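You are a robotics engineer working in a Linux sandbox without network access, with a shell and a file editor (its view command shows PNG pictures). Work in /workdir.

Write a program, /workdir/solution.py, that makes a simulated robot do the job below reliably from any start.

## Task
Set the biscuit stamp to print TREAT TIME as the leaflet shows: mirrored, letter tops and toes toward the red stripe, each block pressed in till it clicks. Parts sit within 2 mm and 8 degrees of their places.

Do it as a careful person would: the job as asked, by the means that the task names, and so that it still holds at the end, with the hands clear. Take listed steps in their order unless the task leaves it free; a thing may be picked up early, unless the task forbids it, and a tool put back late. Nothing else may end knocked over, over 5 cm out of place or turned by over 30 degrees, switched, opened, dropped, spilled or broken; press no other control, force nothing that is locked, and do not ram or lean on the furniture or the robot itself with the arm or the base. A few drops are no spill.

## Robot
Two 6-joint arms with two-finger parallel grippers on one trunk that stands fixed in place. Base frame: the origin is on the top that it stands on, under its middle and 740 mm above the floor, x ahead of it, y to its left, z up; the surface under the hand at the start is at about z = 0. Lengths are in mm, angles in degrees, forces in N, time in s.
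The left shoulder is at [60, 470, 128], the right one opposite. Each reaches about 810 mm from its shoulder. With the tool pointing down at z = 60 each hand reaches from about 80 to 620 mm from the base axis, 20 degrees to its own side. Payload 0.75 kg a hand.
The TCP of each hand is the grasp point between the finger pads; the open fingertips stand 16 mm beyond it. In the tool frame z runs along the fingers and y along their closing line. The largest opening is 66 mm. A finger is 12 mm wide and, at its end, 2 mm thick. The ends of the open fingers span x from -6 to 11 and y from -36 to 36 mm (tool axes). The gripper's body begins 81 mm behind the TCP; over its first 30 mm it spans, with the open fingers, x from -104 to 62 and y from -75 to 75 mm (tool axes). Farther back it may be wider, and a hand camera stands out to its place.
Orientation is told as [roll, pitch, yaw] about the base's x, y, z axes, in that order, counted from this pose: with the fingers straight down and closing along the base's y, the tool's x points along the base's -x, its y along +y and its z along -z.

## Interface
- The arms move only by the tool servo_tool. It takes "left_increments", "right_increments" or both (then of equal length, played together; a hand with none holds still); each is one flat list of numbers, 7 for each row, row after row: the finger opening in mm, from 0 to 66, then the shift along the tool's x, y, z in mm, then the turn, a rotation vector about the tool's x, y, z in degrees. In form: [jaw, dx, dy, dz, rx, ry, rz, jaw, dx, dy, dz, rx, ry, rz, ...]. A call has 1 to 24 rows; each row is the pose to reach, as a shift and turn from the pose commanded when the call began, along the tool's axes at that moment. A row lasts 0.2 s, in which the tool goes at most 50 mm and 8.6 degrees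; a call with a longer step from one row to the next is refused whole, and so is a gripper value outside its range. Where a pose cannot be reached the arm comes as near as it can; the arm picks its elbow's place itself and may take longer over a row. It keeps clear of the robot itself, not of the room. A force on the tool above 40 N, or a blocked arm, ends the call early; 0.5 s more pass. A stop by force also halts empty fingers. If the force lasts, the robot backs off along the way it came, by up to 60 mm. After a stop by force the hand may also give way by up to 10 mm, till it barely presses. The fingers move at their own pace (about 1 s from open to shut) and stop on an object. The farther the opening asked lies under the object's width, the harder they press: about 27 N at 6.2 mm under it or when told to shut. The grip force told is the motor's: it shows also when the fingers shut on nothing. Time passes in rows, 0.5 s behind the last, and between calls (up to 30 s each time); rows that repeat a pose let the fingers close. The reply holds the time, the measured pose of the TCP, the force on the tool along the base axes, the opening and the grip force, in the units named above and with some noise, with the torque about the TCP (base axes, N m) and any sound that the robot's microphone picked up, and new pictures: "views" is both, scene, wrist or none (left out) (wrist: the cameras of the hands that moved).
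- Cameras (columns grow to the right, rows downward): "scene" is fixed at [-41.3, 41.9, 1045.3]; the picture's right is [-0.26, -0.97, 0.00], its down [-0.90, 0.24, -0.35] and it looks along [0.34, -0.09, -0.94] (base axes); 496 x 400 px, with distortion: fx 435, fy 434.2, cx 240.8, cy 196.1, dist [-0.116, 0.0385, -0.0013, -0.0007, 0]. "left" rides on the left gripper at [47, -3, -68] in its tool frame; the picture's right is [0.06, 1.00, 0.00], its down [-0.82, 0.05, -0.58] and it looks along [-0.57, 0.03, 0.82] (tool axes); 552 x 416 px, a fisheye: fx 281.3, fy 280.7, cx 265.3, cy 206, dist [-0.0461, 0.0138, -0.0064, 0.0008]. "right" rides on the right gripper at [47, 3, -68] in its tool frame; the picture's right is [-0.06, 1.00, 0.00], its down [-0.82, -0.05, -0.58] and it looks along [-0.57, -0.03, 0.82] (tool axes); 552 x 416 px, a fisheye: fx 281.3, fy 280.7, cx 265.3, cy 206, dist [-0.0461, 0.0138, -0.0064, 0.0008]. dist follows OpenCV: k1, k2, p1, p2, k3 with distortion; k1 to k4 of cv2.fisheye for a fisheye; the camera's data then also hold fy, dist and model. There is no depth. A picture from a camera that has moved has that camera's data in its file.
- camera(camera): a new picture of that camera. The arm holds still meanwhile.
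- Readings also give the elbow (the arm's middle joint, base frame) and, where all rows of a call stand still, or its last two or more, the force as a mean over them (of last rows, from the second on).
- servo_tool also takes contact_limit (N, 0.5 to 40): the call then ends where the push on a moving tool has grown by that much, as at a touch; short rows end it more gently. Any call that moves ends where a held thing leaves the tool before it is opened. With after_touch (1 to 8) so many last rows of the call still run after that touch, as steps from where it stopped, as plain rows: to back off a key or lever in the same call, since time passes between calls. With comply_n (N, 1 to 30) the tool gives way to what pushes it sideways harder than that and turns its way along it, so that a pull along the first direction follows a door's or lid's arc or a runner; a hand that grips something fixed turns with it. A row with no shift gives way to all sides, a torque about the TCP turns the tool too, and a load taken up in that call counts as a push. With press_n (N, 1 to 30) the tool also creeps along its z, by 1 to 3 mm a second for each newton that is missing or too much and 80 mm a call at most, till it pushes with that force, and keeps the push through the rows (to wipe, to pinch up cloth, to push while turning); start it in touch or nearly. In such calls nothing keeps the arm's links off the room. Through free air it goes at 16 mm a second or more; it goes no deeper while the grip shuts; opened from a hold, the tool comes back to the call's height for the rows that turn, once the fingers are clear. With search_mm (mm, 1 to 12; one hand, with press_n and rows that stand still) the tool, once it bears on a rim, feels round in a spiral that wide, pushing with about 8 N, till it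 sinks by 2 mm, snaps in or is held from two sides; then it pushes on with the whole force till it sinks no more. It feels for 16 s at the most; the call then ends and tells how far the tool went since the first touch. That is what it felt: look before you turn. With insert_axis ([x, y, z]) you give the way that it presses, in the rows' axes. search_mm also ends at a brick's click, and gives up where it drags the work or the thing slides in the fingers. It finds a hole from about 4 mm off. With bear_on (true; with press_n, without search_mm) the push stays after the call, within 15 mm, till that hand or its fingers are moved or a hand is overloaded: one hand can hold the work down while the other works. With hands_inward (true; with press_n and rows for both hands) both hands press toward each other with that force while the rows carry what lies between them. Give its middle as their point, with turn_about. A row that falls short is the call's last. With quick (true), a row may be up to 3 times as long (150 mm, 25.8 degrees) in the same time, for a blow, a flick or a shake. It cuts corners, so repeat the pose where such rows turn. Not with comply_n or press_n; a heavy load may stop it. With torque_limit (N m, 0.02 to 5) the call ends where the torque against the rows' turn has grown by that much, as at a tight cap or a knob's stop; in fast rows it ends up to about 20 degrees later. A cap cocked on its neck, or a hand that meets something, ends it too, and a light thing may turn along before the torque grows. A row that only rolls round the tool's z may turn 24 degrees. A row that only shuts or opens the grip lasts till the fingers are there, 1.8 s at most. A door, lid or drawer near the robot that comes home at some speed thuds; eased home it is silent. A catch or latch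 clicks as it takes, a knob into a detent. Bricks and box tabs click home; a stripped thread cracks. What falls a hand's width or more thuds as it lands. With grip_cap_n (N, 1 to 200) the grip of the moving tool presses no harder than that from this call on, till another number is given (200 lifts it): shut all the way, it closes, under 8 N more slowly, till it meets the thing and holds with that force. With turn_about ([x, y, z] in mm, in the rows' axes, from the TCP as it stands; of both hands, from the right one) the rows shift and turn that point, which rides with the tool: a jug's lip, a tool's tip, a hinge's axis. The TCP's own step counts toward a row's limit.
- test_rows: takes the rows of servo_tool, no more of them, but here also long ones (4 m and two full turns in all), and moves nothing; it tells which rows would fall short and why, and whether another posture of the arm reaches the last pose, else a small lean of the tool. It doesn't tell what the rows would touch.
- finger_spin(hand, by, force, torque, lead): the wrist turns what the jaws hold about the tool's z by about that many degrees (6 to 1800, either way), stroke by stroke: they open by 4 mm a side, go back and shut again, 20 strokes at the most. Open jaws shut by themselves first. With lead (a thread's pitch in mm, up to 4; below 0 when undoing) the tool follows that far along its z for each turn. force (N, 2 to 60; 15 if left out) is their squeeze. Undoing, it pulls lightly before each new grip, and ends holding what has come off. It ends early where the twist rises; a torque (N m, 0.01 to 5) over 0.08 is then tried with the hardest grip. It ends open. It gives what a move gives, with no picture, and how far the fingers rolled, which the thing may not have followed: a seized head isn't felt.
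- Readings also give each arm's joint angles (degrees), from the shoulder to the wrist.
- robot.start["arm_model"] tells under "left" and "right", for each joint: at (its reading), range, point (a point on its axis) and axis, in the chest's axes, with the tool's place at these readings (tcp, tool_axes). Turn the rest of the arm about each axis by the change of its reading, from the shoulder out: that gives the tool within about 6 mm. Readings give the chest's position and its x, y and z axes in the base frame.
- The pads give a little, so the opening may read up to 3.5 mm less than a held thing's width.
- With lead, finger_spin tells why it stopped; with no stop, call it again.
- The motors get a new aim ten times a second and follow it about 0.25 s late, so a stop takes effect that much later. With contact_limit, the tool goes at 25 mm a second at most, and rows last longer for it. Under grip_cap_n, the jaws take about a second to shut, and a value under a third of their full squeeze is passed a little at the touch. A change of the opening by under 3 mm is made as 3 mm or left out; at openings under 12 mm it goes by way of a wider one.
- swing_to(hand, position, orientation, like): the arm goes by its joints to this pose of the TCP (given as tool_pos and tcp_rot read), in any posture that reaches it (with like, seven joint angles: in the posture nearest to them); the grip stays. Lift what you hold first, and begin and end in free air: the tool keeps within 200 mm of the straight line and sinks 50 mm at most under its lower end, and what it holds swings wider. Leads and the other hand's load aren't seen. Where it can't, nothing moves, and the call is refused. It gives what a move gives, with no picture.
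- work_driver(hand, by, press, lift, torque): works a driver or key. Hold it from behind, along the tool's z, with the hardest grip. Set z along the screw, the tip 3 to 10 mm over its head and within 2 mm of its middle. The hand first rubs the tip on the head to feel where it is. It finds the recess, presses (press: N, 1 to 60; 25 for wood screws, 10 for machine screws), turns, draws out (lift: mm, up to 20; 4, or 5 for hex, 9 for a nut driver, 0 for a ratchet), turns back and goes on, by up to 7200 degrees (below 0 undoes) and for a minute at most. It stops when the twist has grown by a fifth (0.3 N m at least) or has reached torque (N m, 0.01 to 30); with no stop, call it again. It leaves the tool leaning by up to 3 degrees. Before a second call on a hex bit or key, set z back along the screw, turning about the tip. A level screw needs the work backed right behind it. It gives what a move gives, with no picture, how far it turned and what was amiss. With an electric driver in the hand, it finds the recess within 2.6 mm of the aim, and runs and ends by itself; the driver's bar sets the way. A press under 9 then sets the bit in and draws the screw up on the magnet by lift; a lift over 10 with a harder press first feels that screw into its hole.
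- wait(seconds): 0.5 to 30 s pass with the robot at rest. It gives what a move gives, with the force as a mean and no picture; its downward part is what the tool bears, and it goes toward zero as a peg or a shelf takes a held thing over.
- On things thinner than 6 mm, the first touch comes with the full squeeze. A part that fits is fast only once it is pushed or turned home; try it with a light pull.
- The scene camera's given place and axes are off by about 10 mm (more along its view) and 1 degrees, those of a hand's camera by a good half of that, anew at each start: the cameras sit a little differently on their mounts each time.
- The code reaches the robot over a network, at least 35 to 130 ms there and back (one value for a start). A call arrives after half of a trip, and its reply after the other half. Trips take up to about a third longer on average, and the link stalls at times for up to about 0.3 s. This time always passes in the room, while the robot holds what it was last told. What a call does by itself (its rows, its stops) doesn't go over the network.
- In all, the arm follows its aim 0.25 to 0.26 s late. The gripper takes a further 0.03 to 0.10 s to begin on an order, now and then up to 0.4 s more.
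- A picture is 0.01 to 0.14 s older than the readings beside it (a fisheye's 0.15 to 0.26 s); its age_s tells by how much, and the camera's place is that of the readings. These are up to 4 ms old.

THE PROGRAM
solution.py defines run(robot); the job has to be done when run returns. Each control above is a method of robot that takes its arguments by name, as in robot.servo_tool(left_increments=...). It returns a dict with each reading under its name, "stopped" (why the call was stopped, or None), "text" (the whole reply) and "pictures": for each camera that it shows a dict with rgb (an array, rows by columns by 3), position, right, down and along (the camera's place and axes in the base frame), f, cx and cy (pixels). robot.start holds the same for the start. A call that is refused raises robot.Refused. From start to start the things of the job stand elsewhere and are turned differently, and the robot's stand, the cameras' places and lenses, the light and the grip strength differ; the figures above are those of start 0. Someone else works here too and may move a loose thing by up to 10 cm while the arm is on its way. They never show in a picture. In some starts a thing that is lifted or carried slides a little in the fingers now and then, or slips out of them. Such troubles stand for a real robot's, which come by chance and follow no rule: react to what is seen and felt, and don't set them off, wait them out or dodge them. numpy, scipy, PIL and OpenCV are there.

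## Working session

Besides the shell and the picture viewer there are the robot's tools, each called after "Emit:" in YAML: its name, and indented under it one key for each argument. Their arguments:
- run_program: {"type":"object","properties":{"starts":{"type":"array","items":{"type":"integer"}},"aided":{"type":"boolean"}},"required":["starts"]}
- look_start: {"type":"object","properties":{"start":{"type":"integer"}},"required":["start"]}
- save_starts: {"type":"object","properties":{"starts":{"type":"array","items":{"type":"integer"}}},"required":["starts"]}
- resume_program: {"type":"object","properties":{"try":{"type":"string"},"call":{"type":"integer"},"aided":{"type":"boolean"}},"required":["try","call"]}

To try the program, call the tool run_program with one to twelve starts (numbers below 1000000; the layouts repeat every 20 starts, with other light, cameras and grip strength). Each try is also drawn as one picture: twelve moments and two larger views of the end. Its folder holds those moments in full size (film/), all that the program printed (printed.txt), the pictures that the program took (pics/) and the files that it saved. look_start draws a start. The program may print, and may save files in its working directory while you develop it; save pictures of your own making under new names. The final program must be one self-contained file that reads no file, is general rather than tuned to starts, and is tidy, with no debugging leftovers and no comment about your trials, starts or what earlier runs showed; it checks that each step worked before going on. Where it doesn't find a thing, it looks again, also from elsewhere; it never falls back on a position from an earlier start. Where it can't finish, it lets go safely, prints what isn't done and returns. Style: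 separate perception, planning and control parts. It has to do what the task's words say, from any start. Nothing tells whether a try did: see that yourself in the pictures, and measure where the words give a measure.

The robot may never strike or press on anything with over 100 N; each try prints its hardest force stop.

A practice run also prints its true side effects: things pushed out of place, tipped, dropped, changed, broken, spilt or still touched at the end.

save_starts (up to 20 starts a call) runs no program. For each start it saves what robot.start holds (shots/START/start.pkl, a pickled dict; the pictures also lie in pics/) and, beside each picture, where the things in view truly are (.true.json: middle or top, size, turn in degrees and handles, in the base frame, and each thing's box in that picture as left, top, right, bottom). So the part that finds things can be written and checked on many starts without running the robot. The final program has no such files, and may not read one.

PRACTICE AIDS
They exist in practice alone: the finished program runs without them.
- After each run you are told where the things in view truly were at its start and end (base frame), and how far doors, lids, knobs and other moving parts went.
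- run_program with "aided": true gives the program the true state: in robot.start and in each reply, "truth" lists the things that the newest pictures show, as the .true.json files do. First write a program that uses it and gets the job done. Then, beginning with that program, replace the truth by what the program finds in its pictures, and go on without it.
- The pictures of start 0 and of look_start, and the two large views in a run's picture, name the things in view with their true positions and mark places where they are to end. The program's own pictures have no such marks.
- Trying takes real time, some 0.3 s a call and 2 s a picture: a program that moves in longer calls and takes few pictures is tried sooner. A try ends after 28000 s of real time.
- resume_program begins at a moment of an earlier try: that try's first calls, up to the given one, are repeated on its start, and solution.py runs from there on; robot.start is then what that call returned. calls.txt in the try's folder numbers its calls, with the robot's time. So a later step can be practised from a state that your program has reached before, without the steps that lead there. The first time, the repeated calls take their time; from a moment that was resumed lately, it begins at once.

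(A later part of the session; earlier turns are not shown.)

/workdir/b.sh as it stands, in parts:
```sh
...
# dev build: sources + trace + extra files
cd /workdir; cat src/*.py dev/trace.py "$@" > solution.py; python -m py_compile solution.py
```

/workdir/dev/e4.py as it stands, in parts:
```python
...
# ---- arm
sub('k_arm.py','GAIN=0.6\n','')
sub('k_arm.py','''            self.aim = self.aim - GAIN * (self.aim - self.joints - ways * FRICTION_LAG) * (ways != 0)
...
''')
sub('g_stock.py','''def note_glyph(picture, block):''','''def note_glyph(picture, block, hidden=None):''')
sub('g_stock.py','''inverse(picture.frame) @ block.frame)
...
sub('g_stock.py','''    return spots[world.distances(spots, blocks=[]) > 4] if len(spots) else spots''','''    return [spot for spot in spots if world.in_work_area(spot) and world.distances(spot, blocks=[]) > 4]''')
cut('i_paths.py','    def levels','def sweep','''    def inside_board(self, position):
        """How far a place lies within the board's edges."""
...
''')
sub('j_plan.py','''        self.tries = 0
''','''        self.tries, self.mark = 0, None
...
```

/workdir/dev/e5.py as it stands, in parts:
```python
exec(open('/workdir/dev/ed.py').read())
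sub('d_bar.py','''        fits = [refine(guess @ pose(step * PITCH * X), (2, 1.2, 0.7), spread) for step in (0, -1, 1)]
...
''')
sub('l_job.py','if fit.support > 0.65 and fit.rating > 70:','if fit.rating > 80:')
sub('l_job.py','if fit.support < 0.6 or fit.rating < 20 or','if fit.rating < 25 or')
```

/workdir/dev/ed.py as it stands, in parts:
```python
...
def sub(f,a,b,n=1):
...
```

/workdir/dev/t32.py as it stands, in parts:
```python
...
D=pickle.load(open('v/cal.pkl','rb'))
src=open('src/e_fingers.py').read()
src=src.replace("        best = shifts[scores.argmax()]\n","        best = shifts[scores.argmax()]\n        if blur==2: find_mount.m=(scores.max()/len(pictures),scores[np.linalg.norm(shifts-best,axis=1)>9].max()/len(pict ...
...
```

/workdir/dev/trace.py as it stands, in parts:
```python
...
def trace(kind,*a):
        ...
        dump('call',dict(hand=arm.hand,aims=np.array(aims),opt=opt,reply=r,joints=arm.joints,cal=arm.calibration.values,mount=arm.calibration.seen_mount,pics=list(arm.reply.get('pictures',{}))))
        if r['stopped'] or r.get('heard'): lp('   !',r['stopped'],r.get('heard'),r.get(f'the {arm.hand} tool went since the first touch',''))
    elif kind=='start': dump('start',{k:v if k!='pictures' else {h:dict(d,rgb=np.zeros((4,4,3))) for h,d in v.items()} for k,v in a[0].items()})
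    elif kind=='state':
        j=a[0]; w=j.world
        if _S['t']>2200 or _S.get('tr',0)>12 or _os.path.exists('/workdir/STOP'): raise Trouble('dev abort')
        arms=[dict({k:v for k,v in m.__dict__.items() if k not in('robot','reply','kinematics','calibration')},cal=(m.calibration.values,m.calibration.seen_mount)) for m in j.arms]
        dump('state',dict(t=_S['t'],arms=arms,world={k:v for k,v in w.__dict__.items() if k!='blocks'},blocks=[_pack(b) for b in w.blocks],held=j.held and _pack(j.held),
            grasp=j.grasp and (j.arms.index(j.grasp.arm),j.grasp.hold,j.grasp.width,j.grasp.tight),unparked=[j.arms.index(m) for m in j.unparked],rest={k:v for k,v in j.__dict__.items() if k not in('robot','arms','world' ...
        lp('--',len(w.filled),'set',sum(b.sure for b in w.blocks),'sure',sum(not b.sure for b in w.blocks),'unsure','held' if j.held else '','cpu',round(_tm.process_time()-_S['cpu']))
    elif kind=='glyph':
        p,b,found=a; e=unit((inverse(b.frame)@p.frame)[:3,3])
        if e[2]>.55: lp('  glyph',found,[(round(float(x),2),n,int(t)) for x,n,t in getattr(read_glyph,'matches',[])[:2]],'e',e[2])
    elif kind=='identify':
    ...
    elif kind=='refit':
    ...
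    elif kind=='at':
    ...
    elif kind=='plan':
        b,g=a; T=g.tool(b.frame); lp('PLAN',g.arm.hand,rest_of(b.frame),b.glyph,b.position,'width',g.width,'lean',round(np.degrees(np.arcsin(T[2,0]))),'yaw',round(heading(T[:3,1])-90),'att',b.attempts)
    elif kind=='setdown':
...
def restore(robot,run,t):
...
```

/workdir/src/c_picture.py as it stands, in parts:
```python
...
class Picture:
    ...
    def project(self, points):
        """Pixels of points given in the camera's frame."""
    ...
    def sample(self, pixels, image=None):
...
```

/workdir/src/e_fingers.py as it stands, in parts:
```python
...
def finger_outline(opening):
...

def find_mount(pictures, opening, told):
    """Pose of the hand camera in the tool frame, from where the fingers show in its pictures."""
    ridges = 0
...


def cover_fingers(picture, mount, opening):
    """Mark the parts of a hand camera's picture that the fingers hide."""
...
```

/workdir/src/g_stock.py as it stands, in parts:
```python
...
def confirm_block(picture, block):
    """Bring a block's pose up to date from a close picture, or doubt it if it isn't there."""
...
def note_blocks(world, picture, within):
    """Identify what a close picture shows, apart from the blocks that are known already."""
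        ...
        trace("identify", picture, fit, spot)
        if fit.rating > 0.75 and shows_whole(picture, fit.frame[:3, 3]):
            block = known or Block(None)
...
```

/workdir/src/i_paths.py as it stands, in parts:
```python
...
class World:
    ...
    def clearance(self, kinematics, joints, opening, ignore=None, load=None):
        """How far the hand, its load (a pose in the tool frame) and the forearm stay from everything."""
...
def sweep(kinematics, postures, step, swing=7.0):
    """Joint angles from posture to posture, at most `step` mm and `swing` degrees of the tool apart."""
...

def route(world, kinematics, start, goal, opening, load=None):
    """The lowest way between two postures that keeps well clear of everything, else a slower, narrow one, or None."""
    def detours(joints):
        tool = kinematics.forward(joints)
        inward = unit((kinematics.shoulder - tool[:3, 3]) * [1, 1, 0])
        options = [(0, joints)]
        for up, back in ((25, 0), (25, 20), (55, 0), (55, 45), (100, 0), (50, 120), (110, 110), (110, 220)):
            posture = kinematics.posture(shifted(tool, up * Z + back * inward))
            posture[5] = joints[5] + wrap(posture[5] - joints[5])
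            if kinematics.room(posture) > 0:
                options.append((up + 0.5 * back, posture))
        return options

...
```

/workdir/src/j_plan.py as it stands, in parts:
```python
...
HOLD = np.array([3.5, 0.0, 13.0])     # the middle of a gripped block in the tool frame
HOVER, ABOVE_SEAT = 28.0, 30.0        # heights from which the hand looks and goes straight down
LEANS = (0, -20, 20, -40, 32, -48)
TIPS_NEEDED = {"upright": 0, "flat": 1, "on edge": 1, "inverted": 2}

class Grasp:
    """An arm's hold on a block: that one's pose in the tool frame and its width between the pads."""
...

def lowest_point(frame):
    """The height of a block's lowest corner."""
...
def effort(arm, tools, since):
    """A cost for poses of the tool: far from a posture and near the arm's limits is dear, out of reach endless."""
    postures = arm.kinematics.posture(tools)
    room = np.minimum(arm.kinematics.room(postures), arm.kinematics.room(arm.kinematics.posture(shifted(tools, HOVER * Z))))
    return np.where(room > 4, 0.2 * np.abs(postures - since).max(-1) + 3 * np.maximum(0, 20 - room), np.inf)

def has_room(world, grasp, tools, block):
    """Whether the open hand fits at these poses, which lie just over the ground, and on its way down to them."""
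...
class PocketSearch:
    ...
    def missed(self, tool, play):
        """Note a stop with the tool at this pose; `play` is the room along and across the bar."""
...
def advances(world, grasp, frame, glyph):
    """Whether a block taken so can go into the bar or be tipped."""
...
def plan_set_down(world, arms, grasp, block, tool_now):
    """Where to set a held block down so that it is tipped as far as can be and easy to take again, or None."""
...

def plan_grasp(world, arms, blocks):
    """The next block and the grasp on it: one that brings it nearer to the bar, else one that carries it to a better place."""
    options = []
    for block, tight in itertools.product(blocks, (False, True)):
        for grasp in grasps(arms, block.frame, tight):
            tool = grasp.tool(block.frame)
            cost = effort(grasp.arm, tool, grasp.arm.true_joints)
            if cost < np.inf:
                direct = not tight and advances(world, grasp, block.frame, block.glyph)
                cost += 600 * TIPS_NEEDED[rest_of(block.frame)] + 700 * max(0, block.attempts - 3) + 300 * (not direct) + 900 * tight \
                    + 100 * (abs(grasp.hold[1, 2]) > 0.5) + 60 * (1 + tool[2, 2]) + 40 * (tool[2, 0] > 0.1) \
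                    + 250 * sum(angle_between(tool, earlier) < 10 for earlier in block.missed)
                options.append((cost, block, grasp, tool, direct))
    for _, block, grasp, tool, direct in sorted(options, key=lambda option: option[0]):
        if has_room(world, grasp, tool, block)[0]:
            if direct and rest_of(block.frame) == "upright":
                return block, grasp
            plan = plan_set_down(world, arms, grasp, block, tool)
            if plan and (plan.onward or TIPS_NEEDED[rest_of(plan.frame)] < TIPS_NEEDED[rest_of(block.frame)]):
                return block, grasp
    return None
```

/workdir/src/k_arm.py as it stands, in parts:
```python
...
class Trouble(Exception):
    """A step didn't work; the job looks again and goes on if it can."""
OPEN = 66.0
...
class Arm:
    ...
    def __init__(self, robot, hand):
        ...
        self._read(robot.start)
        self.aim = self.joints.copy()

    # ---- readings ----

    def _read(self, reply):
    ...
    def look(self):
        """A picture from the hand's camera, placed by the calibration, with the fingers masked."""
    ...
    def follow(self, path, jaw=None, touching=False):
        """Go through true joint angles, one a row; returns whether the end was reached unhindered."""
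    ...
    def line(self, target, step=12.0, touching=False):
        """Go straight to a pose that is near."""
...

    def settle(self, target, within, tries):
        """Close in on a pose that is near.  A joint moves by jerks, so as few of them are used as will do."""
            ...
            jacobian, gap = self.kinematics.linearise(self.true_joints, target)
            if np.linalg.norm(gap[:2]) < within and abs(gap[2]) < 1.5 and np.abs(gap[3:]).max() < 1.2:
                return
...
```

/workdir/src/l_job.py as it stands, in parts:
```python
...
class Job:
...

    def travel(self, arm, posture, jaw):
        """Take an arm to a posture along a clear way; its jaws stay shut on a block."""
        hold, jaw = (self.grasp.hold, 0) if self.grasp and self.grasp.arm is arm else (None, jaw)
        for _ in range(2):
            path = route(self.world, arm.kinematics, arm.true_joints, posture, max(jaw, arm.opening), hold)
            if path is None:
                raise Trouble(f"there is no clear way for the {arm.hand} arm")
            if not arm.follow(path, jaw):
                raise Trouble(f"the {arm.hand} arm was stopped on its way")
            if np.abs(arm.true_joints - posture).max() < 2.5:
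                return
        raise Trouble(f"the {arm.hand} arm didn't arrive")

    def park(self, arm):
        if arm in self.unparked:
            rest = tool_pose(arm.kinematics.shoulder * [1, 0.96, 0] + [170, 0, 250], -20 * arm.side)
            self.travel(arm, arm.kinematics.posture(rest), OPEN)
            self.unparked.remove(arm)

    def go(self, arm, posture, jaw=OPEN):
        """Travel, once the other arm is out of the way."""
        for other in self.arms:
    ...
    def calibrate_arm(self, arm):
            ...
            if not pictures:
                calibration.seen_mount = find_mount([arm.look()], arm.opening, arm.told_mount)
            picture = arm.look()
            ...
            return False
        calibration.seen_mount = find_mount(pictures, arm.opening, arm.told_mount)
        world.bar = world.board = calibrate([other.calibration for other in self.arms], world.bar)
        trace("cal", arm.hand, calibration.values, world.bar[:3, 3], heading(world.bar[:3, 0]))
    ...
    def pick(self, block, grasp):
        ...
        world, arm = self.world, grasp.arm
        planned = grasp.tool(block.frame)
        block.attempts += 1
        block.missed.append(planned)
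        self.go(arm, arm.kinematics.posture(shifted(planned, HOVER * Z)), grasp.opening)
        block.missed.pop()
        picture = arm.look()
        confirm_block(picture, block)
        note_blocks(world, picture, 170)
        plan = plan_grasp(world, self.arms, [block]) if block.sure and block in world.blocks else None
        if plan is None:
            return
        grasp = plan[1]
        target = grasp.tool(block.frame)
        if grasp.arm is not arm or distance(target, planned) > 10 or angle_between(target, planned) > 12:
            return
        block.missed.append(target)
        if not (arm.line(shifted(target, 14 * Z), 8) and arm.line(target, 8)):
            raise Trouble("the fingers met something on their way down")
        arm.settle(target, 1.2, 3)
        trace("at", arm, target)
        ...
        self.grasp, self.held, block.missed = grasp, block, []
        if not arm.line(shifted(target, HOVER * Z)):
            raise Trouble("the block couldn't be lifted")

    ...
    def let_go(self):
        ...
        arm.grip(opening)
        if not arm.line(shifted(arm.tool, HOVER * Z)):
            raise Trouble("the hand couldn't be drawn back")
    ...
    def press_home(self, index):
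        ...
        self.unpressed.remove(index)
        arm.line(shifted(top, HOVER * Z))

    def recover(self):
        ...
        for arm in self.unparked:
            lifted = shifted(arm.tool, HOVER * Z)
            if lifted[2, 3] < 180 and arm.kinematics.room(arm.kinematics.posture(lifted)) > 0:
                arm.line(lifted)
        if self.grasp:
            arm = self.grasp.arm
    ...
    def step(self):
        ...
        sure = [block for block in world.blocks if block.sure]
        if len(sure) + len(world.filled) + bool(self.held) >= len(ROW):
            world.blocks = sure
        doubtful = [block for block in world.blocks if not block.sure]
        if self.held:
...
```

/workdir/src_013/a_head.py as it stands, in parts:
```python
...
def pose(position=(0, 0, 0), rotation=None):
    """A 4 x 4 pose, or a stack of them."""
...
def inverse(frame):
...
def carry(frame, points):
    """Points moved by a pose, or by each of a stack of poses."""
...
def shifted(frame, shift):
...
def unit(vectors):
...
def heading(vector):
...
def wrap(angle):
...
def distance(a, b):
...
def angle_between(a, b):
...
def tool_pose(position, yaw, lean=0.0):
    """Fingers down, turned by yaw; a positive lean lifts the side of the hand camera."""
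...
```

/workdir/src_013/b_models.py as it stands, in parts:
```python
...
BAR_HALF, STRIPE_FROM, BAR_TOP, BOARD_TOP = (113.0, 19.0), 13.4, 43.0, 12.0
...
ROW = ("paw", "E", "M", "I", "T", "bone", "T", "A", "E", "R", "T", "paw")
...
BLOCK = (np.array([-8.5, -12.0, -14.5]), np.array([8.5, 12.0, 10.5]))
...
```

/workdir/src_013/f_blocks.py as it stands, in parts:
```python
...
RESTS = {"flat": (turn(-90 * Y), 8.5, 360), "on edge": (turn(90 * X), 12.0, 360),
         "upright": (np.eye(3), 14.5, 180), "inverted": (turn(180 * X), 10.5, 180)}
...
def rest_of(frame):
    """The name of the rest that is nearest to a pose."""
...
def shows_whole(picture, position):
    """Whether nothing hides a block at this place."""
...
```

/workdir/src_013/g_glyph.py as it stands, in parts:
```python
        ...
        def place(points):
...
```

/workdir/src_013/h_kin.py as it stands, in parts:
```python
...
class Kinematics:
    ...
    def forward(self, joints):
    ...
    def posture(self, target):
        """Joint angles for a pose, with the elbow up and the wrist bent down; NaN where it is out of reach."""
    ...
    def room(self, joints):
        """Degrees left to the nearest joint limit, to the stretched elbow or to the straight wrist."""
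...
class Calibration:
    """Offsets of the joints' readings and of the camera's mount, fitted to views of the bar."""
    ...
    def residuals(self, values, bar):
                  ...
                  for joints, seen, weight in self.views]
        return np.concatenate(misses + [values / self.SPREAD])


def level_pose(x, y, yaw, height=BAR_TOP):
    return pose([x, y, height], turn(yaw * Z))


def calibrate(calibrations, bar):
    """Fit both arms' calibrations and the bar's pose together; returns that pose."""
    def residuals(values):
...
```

View /workdir/v/a.png

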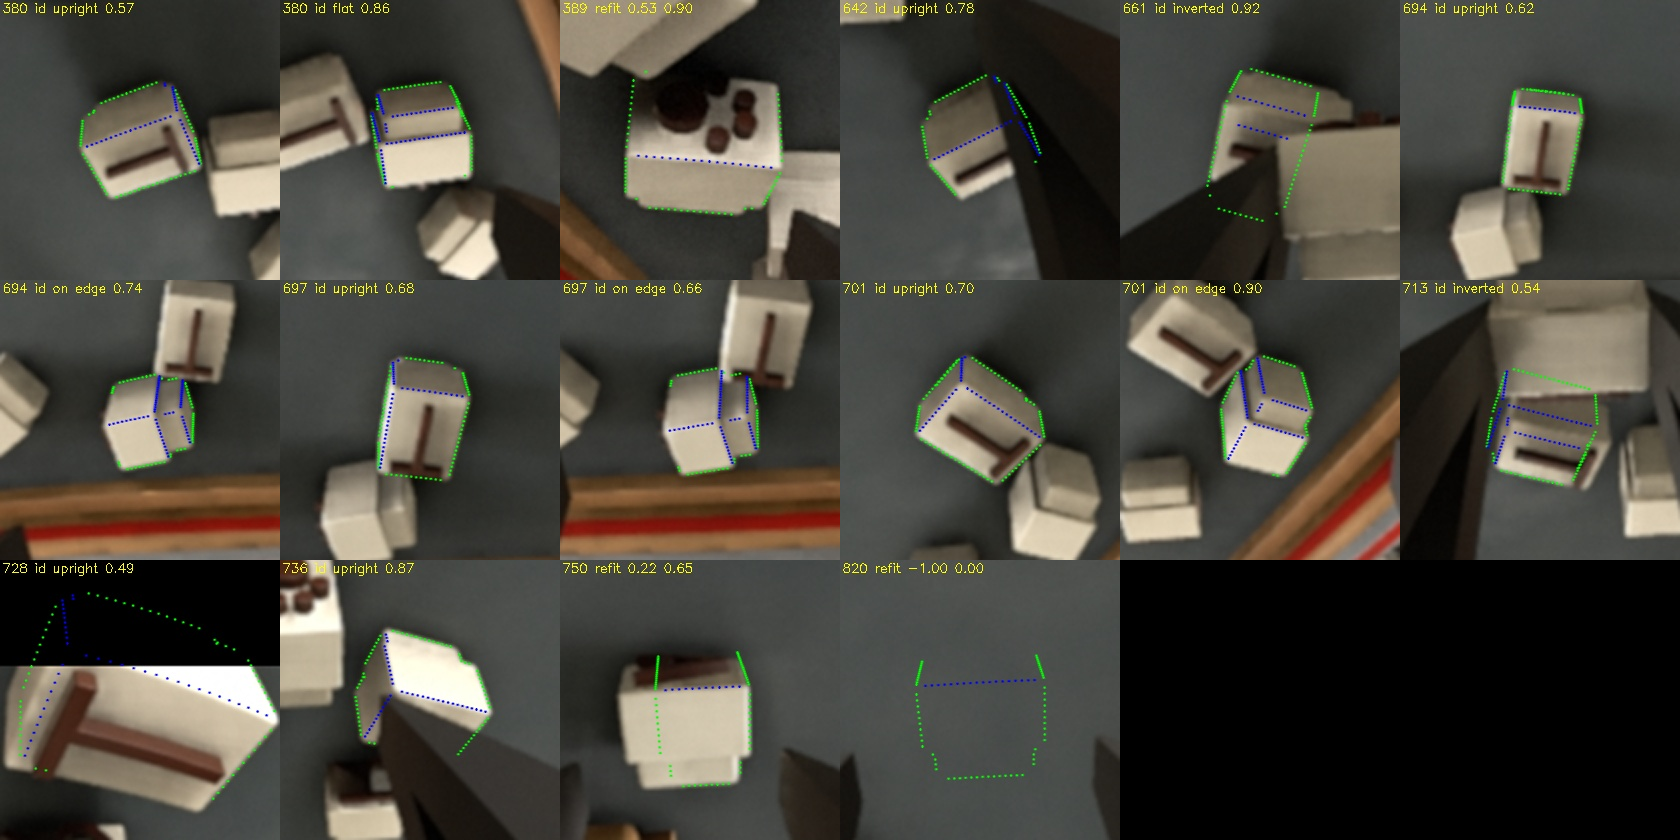

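```bash
cd /workdir && cat > dev/t35.py <<'E'
exec(open('/workdir/dev/ld.py').read())
j=restore(None,'018_start3',1001); W=j.world; g=j.grasp; arm=g.arm; k=arm.kinematics
p=plan_set_down(W,j.arms,g,j.held,arm.tool)
goal=k.posture(shifted(p.tool,HOVER*Z))
print(arm.true_joints,goal,W.clearance(k,np.array([arm.true_joints,goal]),16,load=g.hold))
for up in (0,55,110):
    a,b=[k.posture(shifted(k.forward(q),up*Z)) for q in (arm.true_joints,goal)]
    path=sweep(k,[arm.true_joints,a,b,goal],20.)
    print(up,W.clearance(k,path,16,load=g.hold).round(0))
print(k.forward(path)[:,:3,3].round(0)[::3])
E
python dev/t35.py; python dev/calls.py 018_start11 893 905; python dev/t34.py 018_start11 885 | grep "right 0"
```

```text
[ 87.47  13.86 107.89 -48.26  51.39  95.44] [ 86.29  44.93  61.24 -31.65  98.76 -51.64] [34.09 23.93]
0 [34. 29. 23. 17. 13.  9.  6.  5.  4.  5.  6.  7.  9. 10. 12. 14. 18. 20. 22. 21. 20. 24.]
55 [34. 33. 33. 34. 30. 23. 17. 13.  9.  6.  5.  4.  4.  5.  7.  9. 10. 12. 15. 19. 23. 24. 24. 24. 24. 24. 24. 24.]
110 [34. 32. 30. 30. 30. 32. 34. 30. 23. 17. 13.  9.  6.  5.  4.  4.  5.  7.  9. 10. 12. 15. 19. 24. 24. 24. 24. 24. 24. 25. 25. 25. 25. 24.]
[[196.  39.  93.]
 [198.  35. 149.]
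 [196.  39. 203.]
 [201.  31. 202.]
 [204.  24. 200.]
 [206.  19. 196.]
 [205.  15. 191.]
 [203.  12. 186.]
 [199.  11. 179.]
 [194.  12. 172.]
 [195.   7. 117.]
 [194.  12.  62.]]
893.2 r 14 aim [ 370.4 -111.8  214.4] is [ 368.2 -116.   207.2] trail [ 0.  -0.1 -0.8  0.5 -0.5 -0.1] F [-5.1 -5.  -2.7] op 32.8 {}  
896.6 r 14 aim [113.8 212.5  48.5] is [111.5 206.2  37.4] trail [-0.1  0.  -1.5 -0.  -0.2  0.2] F [ -2.2 -11.2   0.9] op 32.8 {}  
897.4 r 1 aim [110.2 207.7  34.1] is [111.7 206.3  37.3] trail [ 0.1  0.6 -0.4  0.1 -0.2 -0.1] F [ -2.  -12.3   0.8] op 32.8 {'views': 'wrist'}  
898.9 r 2 aim [117.5 212.8  33.8] is [121.9 211.4  36.6] trail [ 0.3  0.7 -0.8  0.4  0.4 -0.4] F [ -2.  -11.5   1.6] op 32.8 {}  
900.2 r 3 aim [113.5 210.2  15.1] is [121.3 214.1  30.7] trail [ 0.7  0.9  0.7 -0.4  0.   0.6] F [ 0.8 -2.1  6.8] op 32.8 {}  
901.1 r 2 aim [114.1 211.1  22.7] is [121.  214.3  30.6] trail [ 0.6 -0.   1.2 -0.4 -0.5  0.6] F [ 1.1 -0.9  5. ] op 33.0 {}  
902.1 r 2 aim [114.1 211.1  22.7] is [120.9 214.3  30.5] trail [ 0.5  0.2  0.7  0.3  0.2 -0.1] F [3.7 7.4 8. ] op 32.9 {}  
903.0 r 2 aim [113.2 210.7  16.9] is [121.  214.2  30.5] trail [0.5 0.8 0.6 0.7 0.2 0. ] F [ 0.6 -7.  10.2] op 33.4 {}  
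904.4 r 4 aim [121.3 215.6  68.2] is [112.6 209.   33.1] trail [-0.5 -2.5 -0.6 -0.2 -0.7 -0.5] F [ 1.1  2.  -3.6] op 32.8 {}  
right 0 17.0 lean -40 yaw -258 [ 82.  52.  54.  22.  37. -33.] room 17.4 19.5 clear [np.float64(4.1), np.float64(23.9)]
right 0 17.0 lean -48 yaw -258 [ 81.  49.  64.  38.  26. -50.] room 5.5 8.3 clear [np.float64(3.3), np.float64(23.7)]
right 0 17.0 lean 32 yaw -78 [ 82.  57.  43.  13.  50. 154.] room 13.3 14.6 clear [np.float64(3.9), np.float64(24.2)]
```

```bash
cd /workdir && rm -rf src_018 && cp -r src src_018 && cat > dev/e10.py <<'E'
exec(open('/workdir/dev/ed.py').read())
def cut(f,a,b,new):
    f='src/'+f; s=open(f).read(); i=s.index(a); j=s.index(b,i) if b else len(s); open(f,'w').write(s[:i]+new+s[j:])
cut('e_fingers.py','def find_mount','def cover_fingers','''def find_mounts(pictures, opening, told):
    """Likely poses of the hand camera in the tool frame, from where the fingers show in its pictures; the best first."""
    ridges = 0
    for picture in pictures:
        slopes = [cv2.Sobel(picture.smooth, cv2.CV_32F, *order) for order in ((1, 0), (0, 1))]
        ridges = ridges + np.minimum(sum((slope * slope).sum(-1) for slope in slopes), 120.0 ** 2) ** 0.25
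    lens, outline = pictures[0], finger_outline(opening)

    def rate(shifts, blur):
        image = cv2.GaussianBlur(ridges, (0, 0), blur) - cv2.GaussianBlur(ridges, (0, 0), 4 * blur + 2)
        return np.concatenate([lens.sample(lens.project(carry(inverse(told), outline - part[:, None])), image).mean(1)
                               for part in np.array_split(shifts, 8)])

    across = np.arange(-14, 14.1, 1.0)
    shifts = np.array(list(itertools.product(across, across, np.arange(-32, 32.1, 2.0)))) @ told[:3, :3].T
    scores, mounts = rate(shifts, 2.0), []
    enough = 0.8 * scores.max()
    while scores.max() >= enough and len(mounts) < 3:
        best = shifts[scores.argmax()]
        scores[np.linalg.norm(shifts - best, axis=1) < 9] = -np.inf
        for blur, cell in ((1.0, 0.4), (0.6, 0.15)):
            near = best + cell * np.array(list(itertools.product(range(-4, 5), repeat=3)))
            best = near[rate(near, blur).argmax()]
        mounts.append(shifted(told, best))
    return mounts


''')
sub('h_kin.py','''        return np.concatenate(misses + [values / self.SPREAD])
''','''        return np.concatenate(misses + [values / self.SPREAD])

    def misfit(self, mount, bar):
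        """How badly the views agree with each other if the camera sits so."""
        trial = Calibration(self.kinematics, mount)
        trial.views = self.views
        bar = calibrate([trial], bar)
        return np.abs(trial.residuals(trial.values, bar)).mean()
''')
sub('l_job.py',"calibration.seen_mount = find_mount([arm.look()], arm.opening, arm.told_mount)","calibration.seen_mount = find_mounts([arm.look()], arm.opening, arm.told_mount)[0]")
sub('l_job.py',"""        calibration.seen_mount = find_mount(pictures, arm.opening, arm.told_mount)
""","""        calibration.seen_mount = min(find_mounts(pictures, arm.opening, arm.told_mount),
                                     key=lambda mount: calibration.misfit(mount, world.bar))
        trace("misfit", calibration.misfit(calibration.seen_mount, world.bar))
""")
# stock
sub('g_stock.py',"""        if fit.rating > 0.75 and shows_whole(picture, fit.frame[:3, 3]):""",
"""        enough = 0.75 - 0.08 * max(0, len(known.views) - 1) if known else 0.75     # a crowded block never rates high
        if fit.rating > enough and shows_whole(picture, fit.frame[:3, 3]):""")
# routes
sub('i_paths.py',"""        inward = unit((kinematics.shoulder - tool[:3, 3]) * [1, 1, 0])
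        options = [(0, joints)]
        for up, back in ((25, 0), (25, 20), (55, 0), (55, 45), (100, 0), (50, 120), (110, 110), (110, 220)):
            posture = kinematics.posture(shifted(tool, up * Z + back * inward))
            posture[5] = joints[5] + wrap(posture[5] - joints[5])
            if kinematics.room(posture) > 0:
                options.append((up + 0.5 * back, posture))
""","""        inward = unit((kinematics.shoulder - tool[:3, 3]) * [1, 1, 0])
        options = [(0, joints)]
        for up, back, ahead in DETOURS:
            posture = kinematics.posture(shifted(tool, up * Z + back * inward + ahead * X))
            posture[5] = joints[5] + wrap(posture[5] - joints[5])
            if kinematics.room(posture) > 0:
                options.append((up + 0.5 * (back + ahead), posture))
""")
sub('i_paths.py',"def route(","""# Ways to leave a place: up, back toward the shoulder and away from the robot's stand.
DETOURS = ((25, 0, 0), (25, 20, 0), (55, 0, 0), (55, 45, 0), (55, 0, 60), (100, 0, 0), (50, 120, 0), (110, 110, 0), (110, 220, 0))


def route(""")
# planning
cut('j_plan.py','class Grasp:','def lowest_point','''# From roomy to cramped: how much wider than the block the jaws open, how much higher they grip, the clearance needed.
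FITS = ((16, 0, 4.0), (8, 3, 2.0), (7, 5, -1.5))


class Grasp:
    """An arm's hold on a block: that one's pose in the tool frame and its width between the pads."""

    def __init__(self, arm, hold, width, cramped):
        self.arm, self.hold, self.width = arm, hold, width
        self.opening, self.margin = width + FITS[cramped][0], FITS[cramped][2]
        self.cramped, self.direct, self.tries, self.mark = cramped, False, 0, None

    def tool(self, frame):
        return frame @ inverse(self.hold)


def grasps(arms, frame, cramped=0):
    """The ways to take a resting block."""
    for axis, sign, lean in itertools.product(np.flatnonzero(np.abs(frame[2, :3]) < 0.5), (1, -1), LEANS):
        middle = frame[:3, 3] + frame[:3, axis] * (BLOCK[0] + BLOCK[1])[axis] / 2 + FITS[cramped][1] * Z
        tool = tool_pose(middle, heading(sign * frame[:3, axis]) - 90, lean) @ pose(-HOLD)
        for arm in arms:
            yield Grasp(arm, inverse(tool) @ frame, (BLOCK[1] - BLOCK[0])[axis], cramped)


def grounded(frame):
    """A resting block's pose, put right down on the nearest level."""
    height = frame[2, 3] - RESTS[rest_of(frame)][1]
    return shifted(frame, min((level - height for level in (0.0, BOARD_TOP, BAR_TOP)), key=abs) * Z)


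''')
sub('j_plan.py','''    """A cost for poses of the tool: far from a posture and near the arm's limits is dear, out of reach endless."""''',
'''    """A cost for poses of the tool: far from a posture or the shoulder and near the limits is dear, out of reach endless."""''')
sub('j_plan.py',"""    return np.where(room > 4, 0.2 * np.abs(postures - since).max(-1) + 3 * np.maximum(0, 20 - room), np.inf)""",
"""    stretch = np.maximum(0, np.linalg.norm(tools[..., :3, 3] - arm.kinematics.shoulder, axis=-1) - 580)
    return np.where(room > 4, 0.2 * np.abs(postures - since).max(-1) + 3 * np.maximum(0, 20 - room) + 0.5 * stretch, np.inf)""")
cut('j_plan.py','def plan_grasp',None,'''def plan_grasp(world, arms, blocks):
    """The next block and the grasp on it: one that brings it nearer to the bar, else one that carries it to a better place."""
    options = []
    for block, cramped in itertools.product(blocks, range(len(FITS))):
        frame = grounded(block.frame)
        for grasp in grasps(arms, frame, cramped):
            tool = grasp.tool(frame)
            cost = effort(grasp.arm, tool, grasp.arm.true_joints)
            if cost < np.inf:
                grasp.direct = not cramped and advances(world, grasp, frame, block.glyph)
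                cost += 600 * TIPS_NEEDED[rest_of(frame)] + 300 * (not grasp.direct) + 900 * cramped \\
                    + 100 * (abs(grasp.hold[1, 2]) > 0.5) + 60 * (1 + tool[2, 2]) + 40 * (tool[2, 0] > 0.1) \\
                    + 250 * sum(angle_between(tool, earlier) < 10 for earlier in block.missed) + 700 * max(0, block.attempts - 4)
                options.append((cost, block, grasp, tool))
    for _, block, grasp, tool in sorted(options, key=lambda option: option[0]):
        if has_room(world, grasp, tool, block)[0]:
            if grasp.direct and rest_of(block.frame) == "upright":
                return block, grasp
            plan = plan_set_down(world, arms, grasp, block, tool)
            if plan and (plan.onward or TIPS_NEEDED[rest_of(plan.frame)] < TIPS_NEEDED[rest_of(block.frame)]):
                return block, grasp
    return None


def renew_grasp(world, block, old, planned):
    """The same grasp on a block that has been seen anew, or None if it no longer serves."""
    frame = grounded(block.frame)
    for grasp in grasps([old.arm], frame, old.cramped):
        tool = grasp.tool(frame)
        if distance(tool, planned) < 12 and angle_between(tool, planned) < 12 and abs(tool[2, 2] - planned[2, 2]) < 0.01 \\
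                and abs(tool[2, 0] - planned[2, 0]) < 0.01 and grasp.width == old.width:
            grasp.margin -= 1.5
            if old.arm.kinematics.room(old.arm.kinematics.posture(tool)) > 1 and has_room(world, grasp, tool, block)[0] \\
                    and (not old.direct or advances(world, grasp, frame, block.glyph)):
                return grasp
    return None


''')
sub('j_plan.py',"and abs(tool[2, 2] - planned[2, 2]) < 0.01 \\\n                and abs(tool[2, 0] - planned[2, 0]) < 0.01 and grasp.width == old.width:","and abs(tool[2, 0] - planned[2, 0]) < 0.01:")
# arm
sub('k_arm.py',"""        self.aim = self.joints.copy()

    # ---- readings""","""        self.aim = self.joints.copy()
        self.rest = self.kinematics.posture(tool_pose(self.kinematics.shoulder * [1, 0.96, 0] + [170, 0, 250], -20 * self.side))

    # ---- readings""")
sub('k_arm.py',"""            if np.linalg.norm(gap[:2]) < within and abs(gap[2]) < 1.5 and np.abs(gap[3:]).max() < 1.2:""",
"""            if np.linalg.norm(gap[:2]) < within and abs(gap[2]) < max(1.5, within) and np.abs(gap[3:]).max() < max(1.2, within):""")
sub('k_arm.py',"""    def settle(self""",'''    def lift(self, height=HOVER):
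        """Go straight up; returns whether the hand got there."""
        goal = shifted(self.tool, height * Z)
        for _ in range(3):
            if self.line(goal) and self.tool[2, 3] > goal[2, 3] - 8:
                return True
        return False

    def settle(self''')
# job
cut('l_job.py','    def travel','    def go(','''    def travel(self, arm, posture, jaw):
        """Take an arm to a posture along a clear way, if need be through its rest; its jaws stay shut on a block."""
        hold, jaw = (self.grasp.hold, 0) if self.grasp and self.grasp.arm is arm else (None, jaw)
        for _ in range(3):
            paths = (route(self.world, arm.kinematics, arm.true_joints, goal, max(jaw, arm.opening), hold)
                     for goal in (posture, arm.rest))
            path = next((path for path in paths if path is not None), None)
            if path is None:
                raise Trouble(f"there is no clear way for the {arm.hand} arm")
            if not arm.follow(path, jaw):
                raise Trouble(f"the {arm.hand} arm was stopped on its way")
            if np.abs(arm.true_joints - posture).max() < 2.5:
                return
        raise Trouble(f"the {arm.hand} arm didn't arrive")

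    def park(self, arm):
        if arm in self.unparked:
            self.travel(arm, arm.rest, OPEN)
            self.unparked.remove(arm)

''')
cut('l_job.py','        planned = grasp.tool(block.frame)\n','        arm.settle(target, 1.2, 3)','''        planned = grasp.tool(block.frame)
        block.attempts += 1
        block.missed.append(planned)
        self.go(arm, arm.kinematics.posture(shifted(planned, HOVER * Z)), grasp.opening)
        picture = arm.look()
        confirm_block(picture, block)
        note_blocks(world, picture, 170)
        grasp = block.sure and block in world.blocks and renew_grasp(world, block, grasp, planned)
        if not grasp:
            return
        target = grasp.tool(block.frame)
        if arm.line(shifted(target, 18 * Z), 8):
            arm.settle(shifted(target, 18 * Z), (grasp.opening - grasp.width) / 4.5, 3)
        if not arm.line(target, 8):
            raise Trouble("the fingers met something on their way down")
''')
sub('l_job.py',"        if not arm.line(shifted(target, HOVER * Z)):\n            raise Trouble(\"the block couldn't","        if not arm.lift():\n            raise Trouble(\"the block couldn't")
sub('l_job.py',"        if not arm.line(shifted(arm.tool, HOVER * Z)):","        if not arm.lift():")
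sub('l_job.py',"        arm.line(shifted(top, HOVER * Z))\n","        arm.lift()\n")
sub('l_job.py',"""            lifted = shifted(arm.tool, HOVER * Z)
            if lifted[2, 3] < 180 and arm.kinematics.room(arm.kinematics.posture(lifted)) > 0:
                arm.line(lifted)
""","""            if arm.tool[2, 3] < 150 and arm.kinematics.room(arm.kinematics.posture(shifted(arm.tool, HOVER * Z))) > 0:
                arm.lift()
""")
sub('l_job.py',"""        if len(sure) + len(world.filled) + bool(self.held) >= len(ROW):
            world.blocks = sure
""","")
sub('dev/trace.py',"j.grasp.width,j.grasp.tight)","j.grasp.width,j.grasp.cramped)")
sub('dev/trace.py',"'att',b.attempts)","'att',b.attempts,'cramped',g.cramped)")
E
python dev/e10.py && ./b.sh && cat dev/t22.py && python - <<'E'
exec(open('/workdir/dev/ld.py').read())
j=restore(None,'018_start9',1029); t=time.time()
p=plan_grasp(j.world,j.arms,j.world.blocks); print(p and (p[1].cramped,p[1].width,p[1].tool(p[0].frame)),time.time()-t)
print(renew_grasp(j.world,p[0],p[1],p[1].tool(p[0].frame)))
j=restore(None,'018_start3',1001); W=j.world; g=j.grasp; arm=g.arm; k=arm.kinematics
p=plan_set_down(W,j.arms,g,j.held,arm.tool); goal=k.posture(shifted(p.tool,HOVER*Z)); print(p.frame[:3,3])
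r=route(W,k,arm.true_joints,goal,16,g.hold); print(r is not None and len(r))
E
```

```text
# dry run of the planner on the true layouts
exec(open('/workdir/dev/common.py').read())
rng=np.random.default_rng(0)
for s in map(int,sys.argv[1:]):
    class R: start=start(s)
    j=Job(R); W=j.world; th=json.load(open(f'shots/{s}/pics/000_scene.true.json'))['things']
    W.bar=W.board=level_pose(*[t for t in th if t['name']=='stamp bar'][0]['centre'][:2],-90)
    gl=list(rng.permutation(ROW))
    for b in [t for t in th if t['name']=='type block']:
        h=b['foot_top_z'][1]-b['foot_top_z'][0]; r='flat' if h<20 else 'on edge' if b['tilt']==90 else 'upright' if b['tilt']<45 else 'inverted'
        o=Block(pose([*b['centre'][:2],b['foot_top_z'][0]+RESTS[r][1]],turn(rng.uniform(0,360)*Z)@RESTS[r][0]),True); o.true=gl.pop(); W.blocks.append(o)
    def at(a,T): 
        q=a.kinematics.posture(T);q0=a.joints; p=route(W,a.kinematics,a.joints,q,40,load); a.joints=q
        global rows,noroute
        if p is None: noroute+=1; print("noroute",a.hand,q0,q,W.clearance(a.kinematics,np.array([q0,q]),40,load=load))
        else: rows+=len(p)
    def park(a): at(a,tool_pose(a.kinematics.shoulder*[1,.96,0]+[170,0,250],-20*a.side))
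    rows=noroute=0;load=None
    for a in j.arms: park(a)
    t0=time.time();log='';act=None
    for k in range(60):
        plan=plan_grasp(W,j.arms,W.blocks)
        if not plan: break
        b,g=plan;a=g.arm;load=None
        if act not in(None,a): park(act)
        act=a;T=g.tool(b.frame);at(a,shifted(T,HOVER*Z));W.blocks.remove(b);load=g.hold
        if unit((inverse(g.hold)@a.told_mount)[:3,3])[2]>.55: b.glyph=b.true
        pk=b.glyph and plan_pocket(W,g,b.glyph)
        if pk: at(a,shifted(g.tool(W.bar@pk[1]),30*Z));W.filled.add(pk[0]);log+=f'{a.hand[0].upper()}{pk[0]} '
        else:
            sd=plan_set_down(W,j.arms,g,b,a.tool)
            if sd is None: log+='NOPLACE';break
            at(a,shifted(sd.tool,HOVER*Z));log+=a.hand[0]+('t' if rest_of(sd.frame)!=rest_of(b.frame) else 'm')+('z' if g.width==25 else '')+f'{np.degrees(np.arcsin(T[2,0])):.0f}'+('' if sd.onward else '?')+',';b.frame=sd.frame;W.blocks.append(b)
    print(s,len(W.filled),k,'moves',rows,'rows',noroute,'noroute',round(time.time()-t0),'s',log,[b.position for b in W.blocks])
(1, np.float64(17.0), array([[  -0.94,    0.06,   -0.34,  188.79],
       [   0.06,    1.  ,    0.02, -409.5 ],
       [   0.34,    0.  ,   -0.94,   25.48],
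       [   0.  ,    0.  ,    0.  ,    1.  ]])) 0.20008039474487305
<__main__.Grasp object at 0x7f64f9c272f0>
[201.8   18.07  26.5 ]
24
```

```bash
cd /workdir && ls && wc -l src/* && cat b.sh && ls runs | tail -20
```

```text
__pycache__
b.sh
dbg.py
dev
mk.sh
mont.py
pics
runs
shots
solution.py
src
src_013
src_018
start0
up.py
v
   99 src/a_head.py
   48 src/b_models.py
  168 src/c_picture.py
  106 src/d_bar.py
   57 src/e_fingers.py
  231 src/f_blocks.py
   80 src/g_glyph.py
   68 src/g_stock.py
  140 src/h_kin.py
  156 src/i_paths.py
  199 src/j_plan.py
  162 src/k_arm.py
  442 src/l_job.py
 1956 total
#!/bin/bash
# dev build: sources + trace + extra files
cd /workdir; cat src/*.py dev/trace.py "$@" > solution.py; python -m py_compile solution.py
013_start2
013_start4
014_start0
014_start4
015_start0
015_start4
016_start0
016_start4
017_start0
017_start1
017_start2
017_start4
018_start10
018_start11
018_start3
018_start5
018_start6
018_start7
018_start8
018_start9
```

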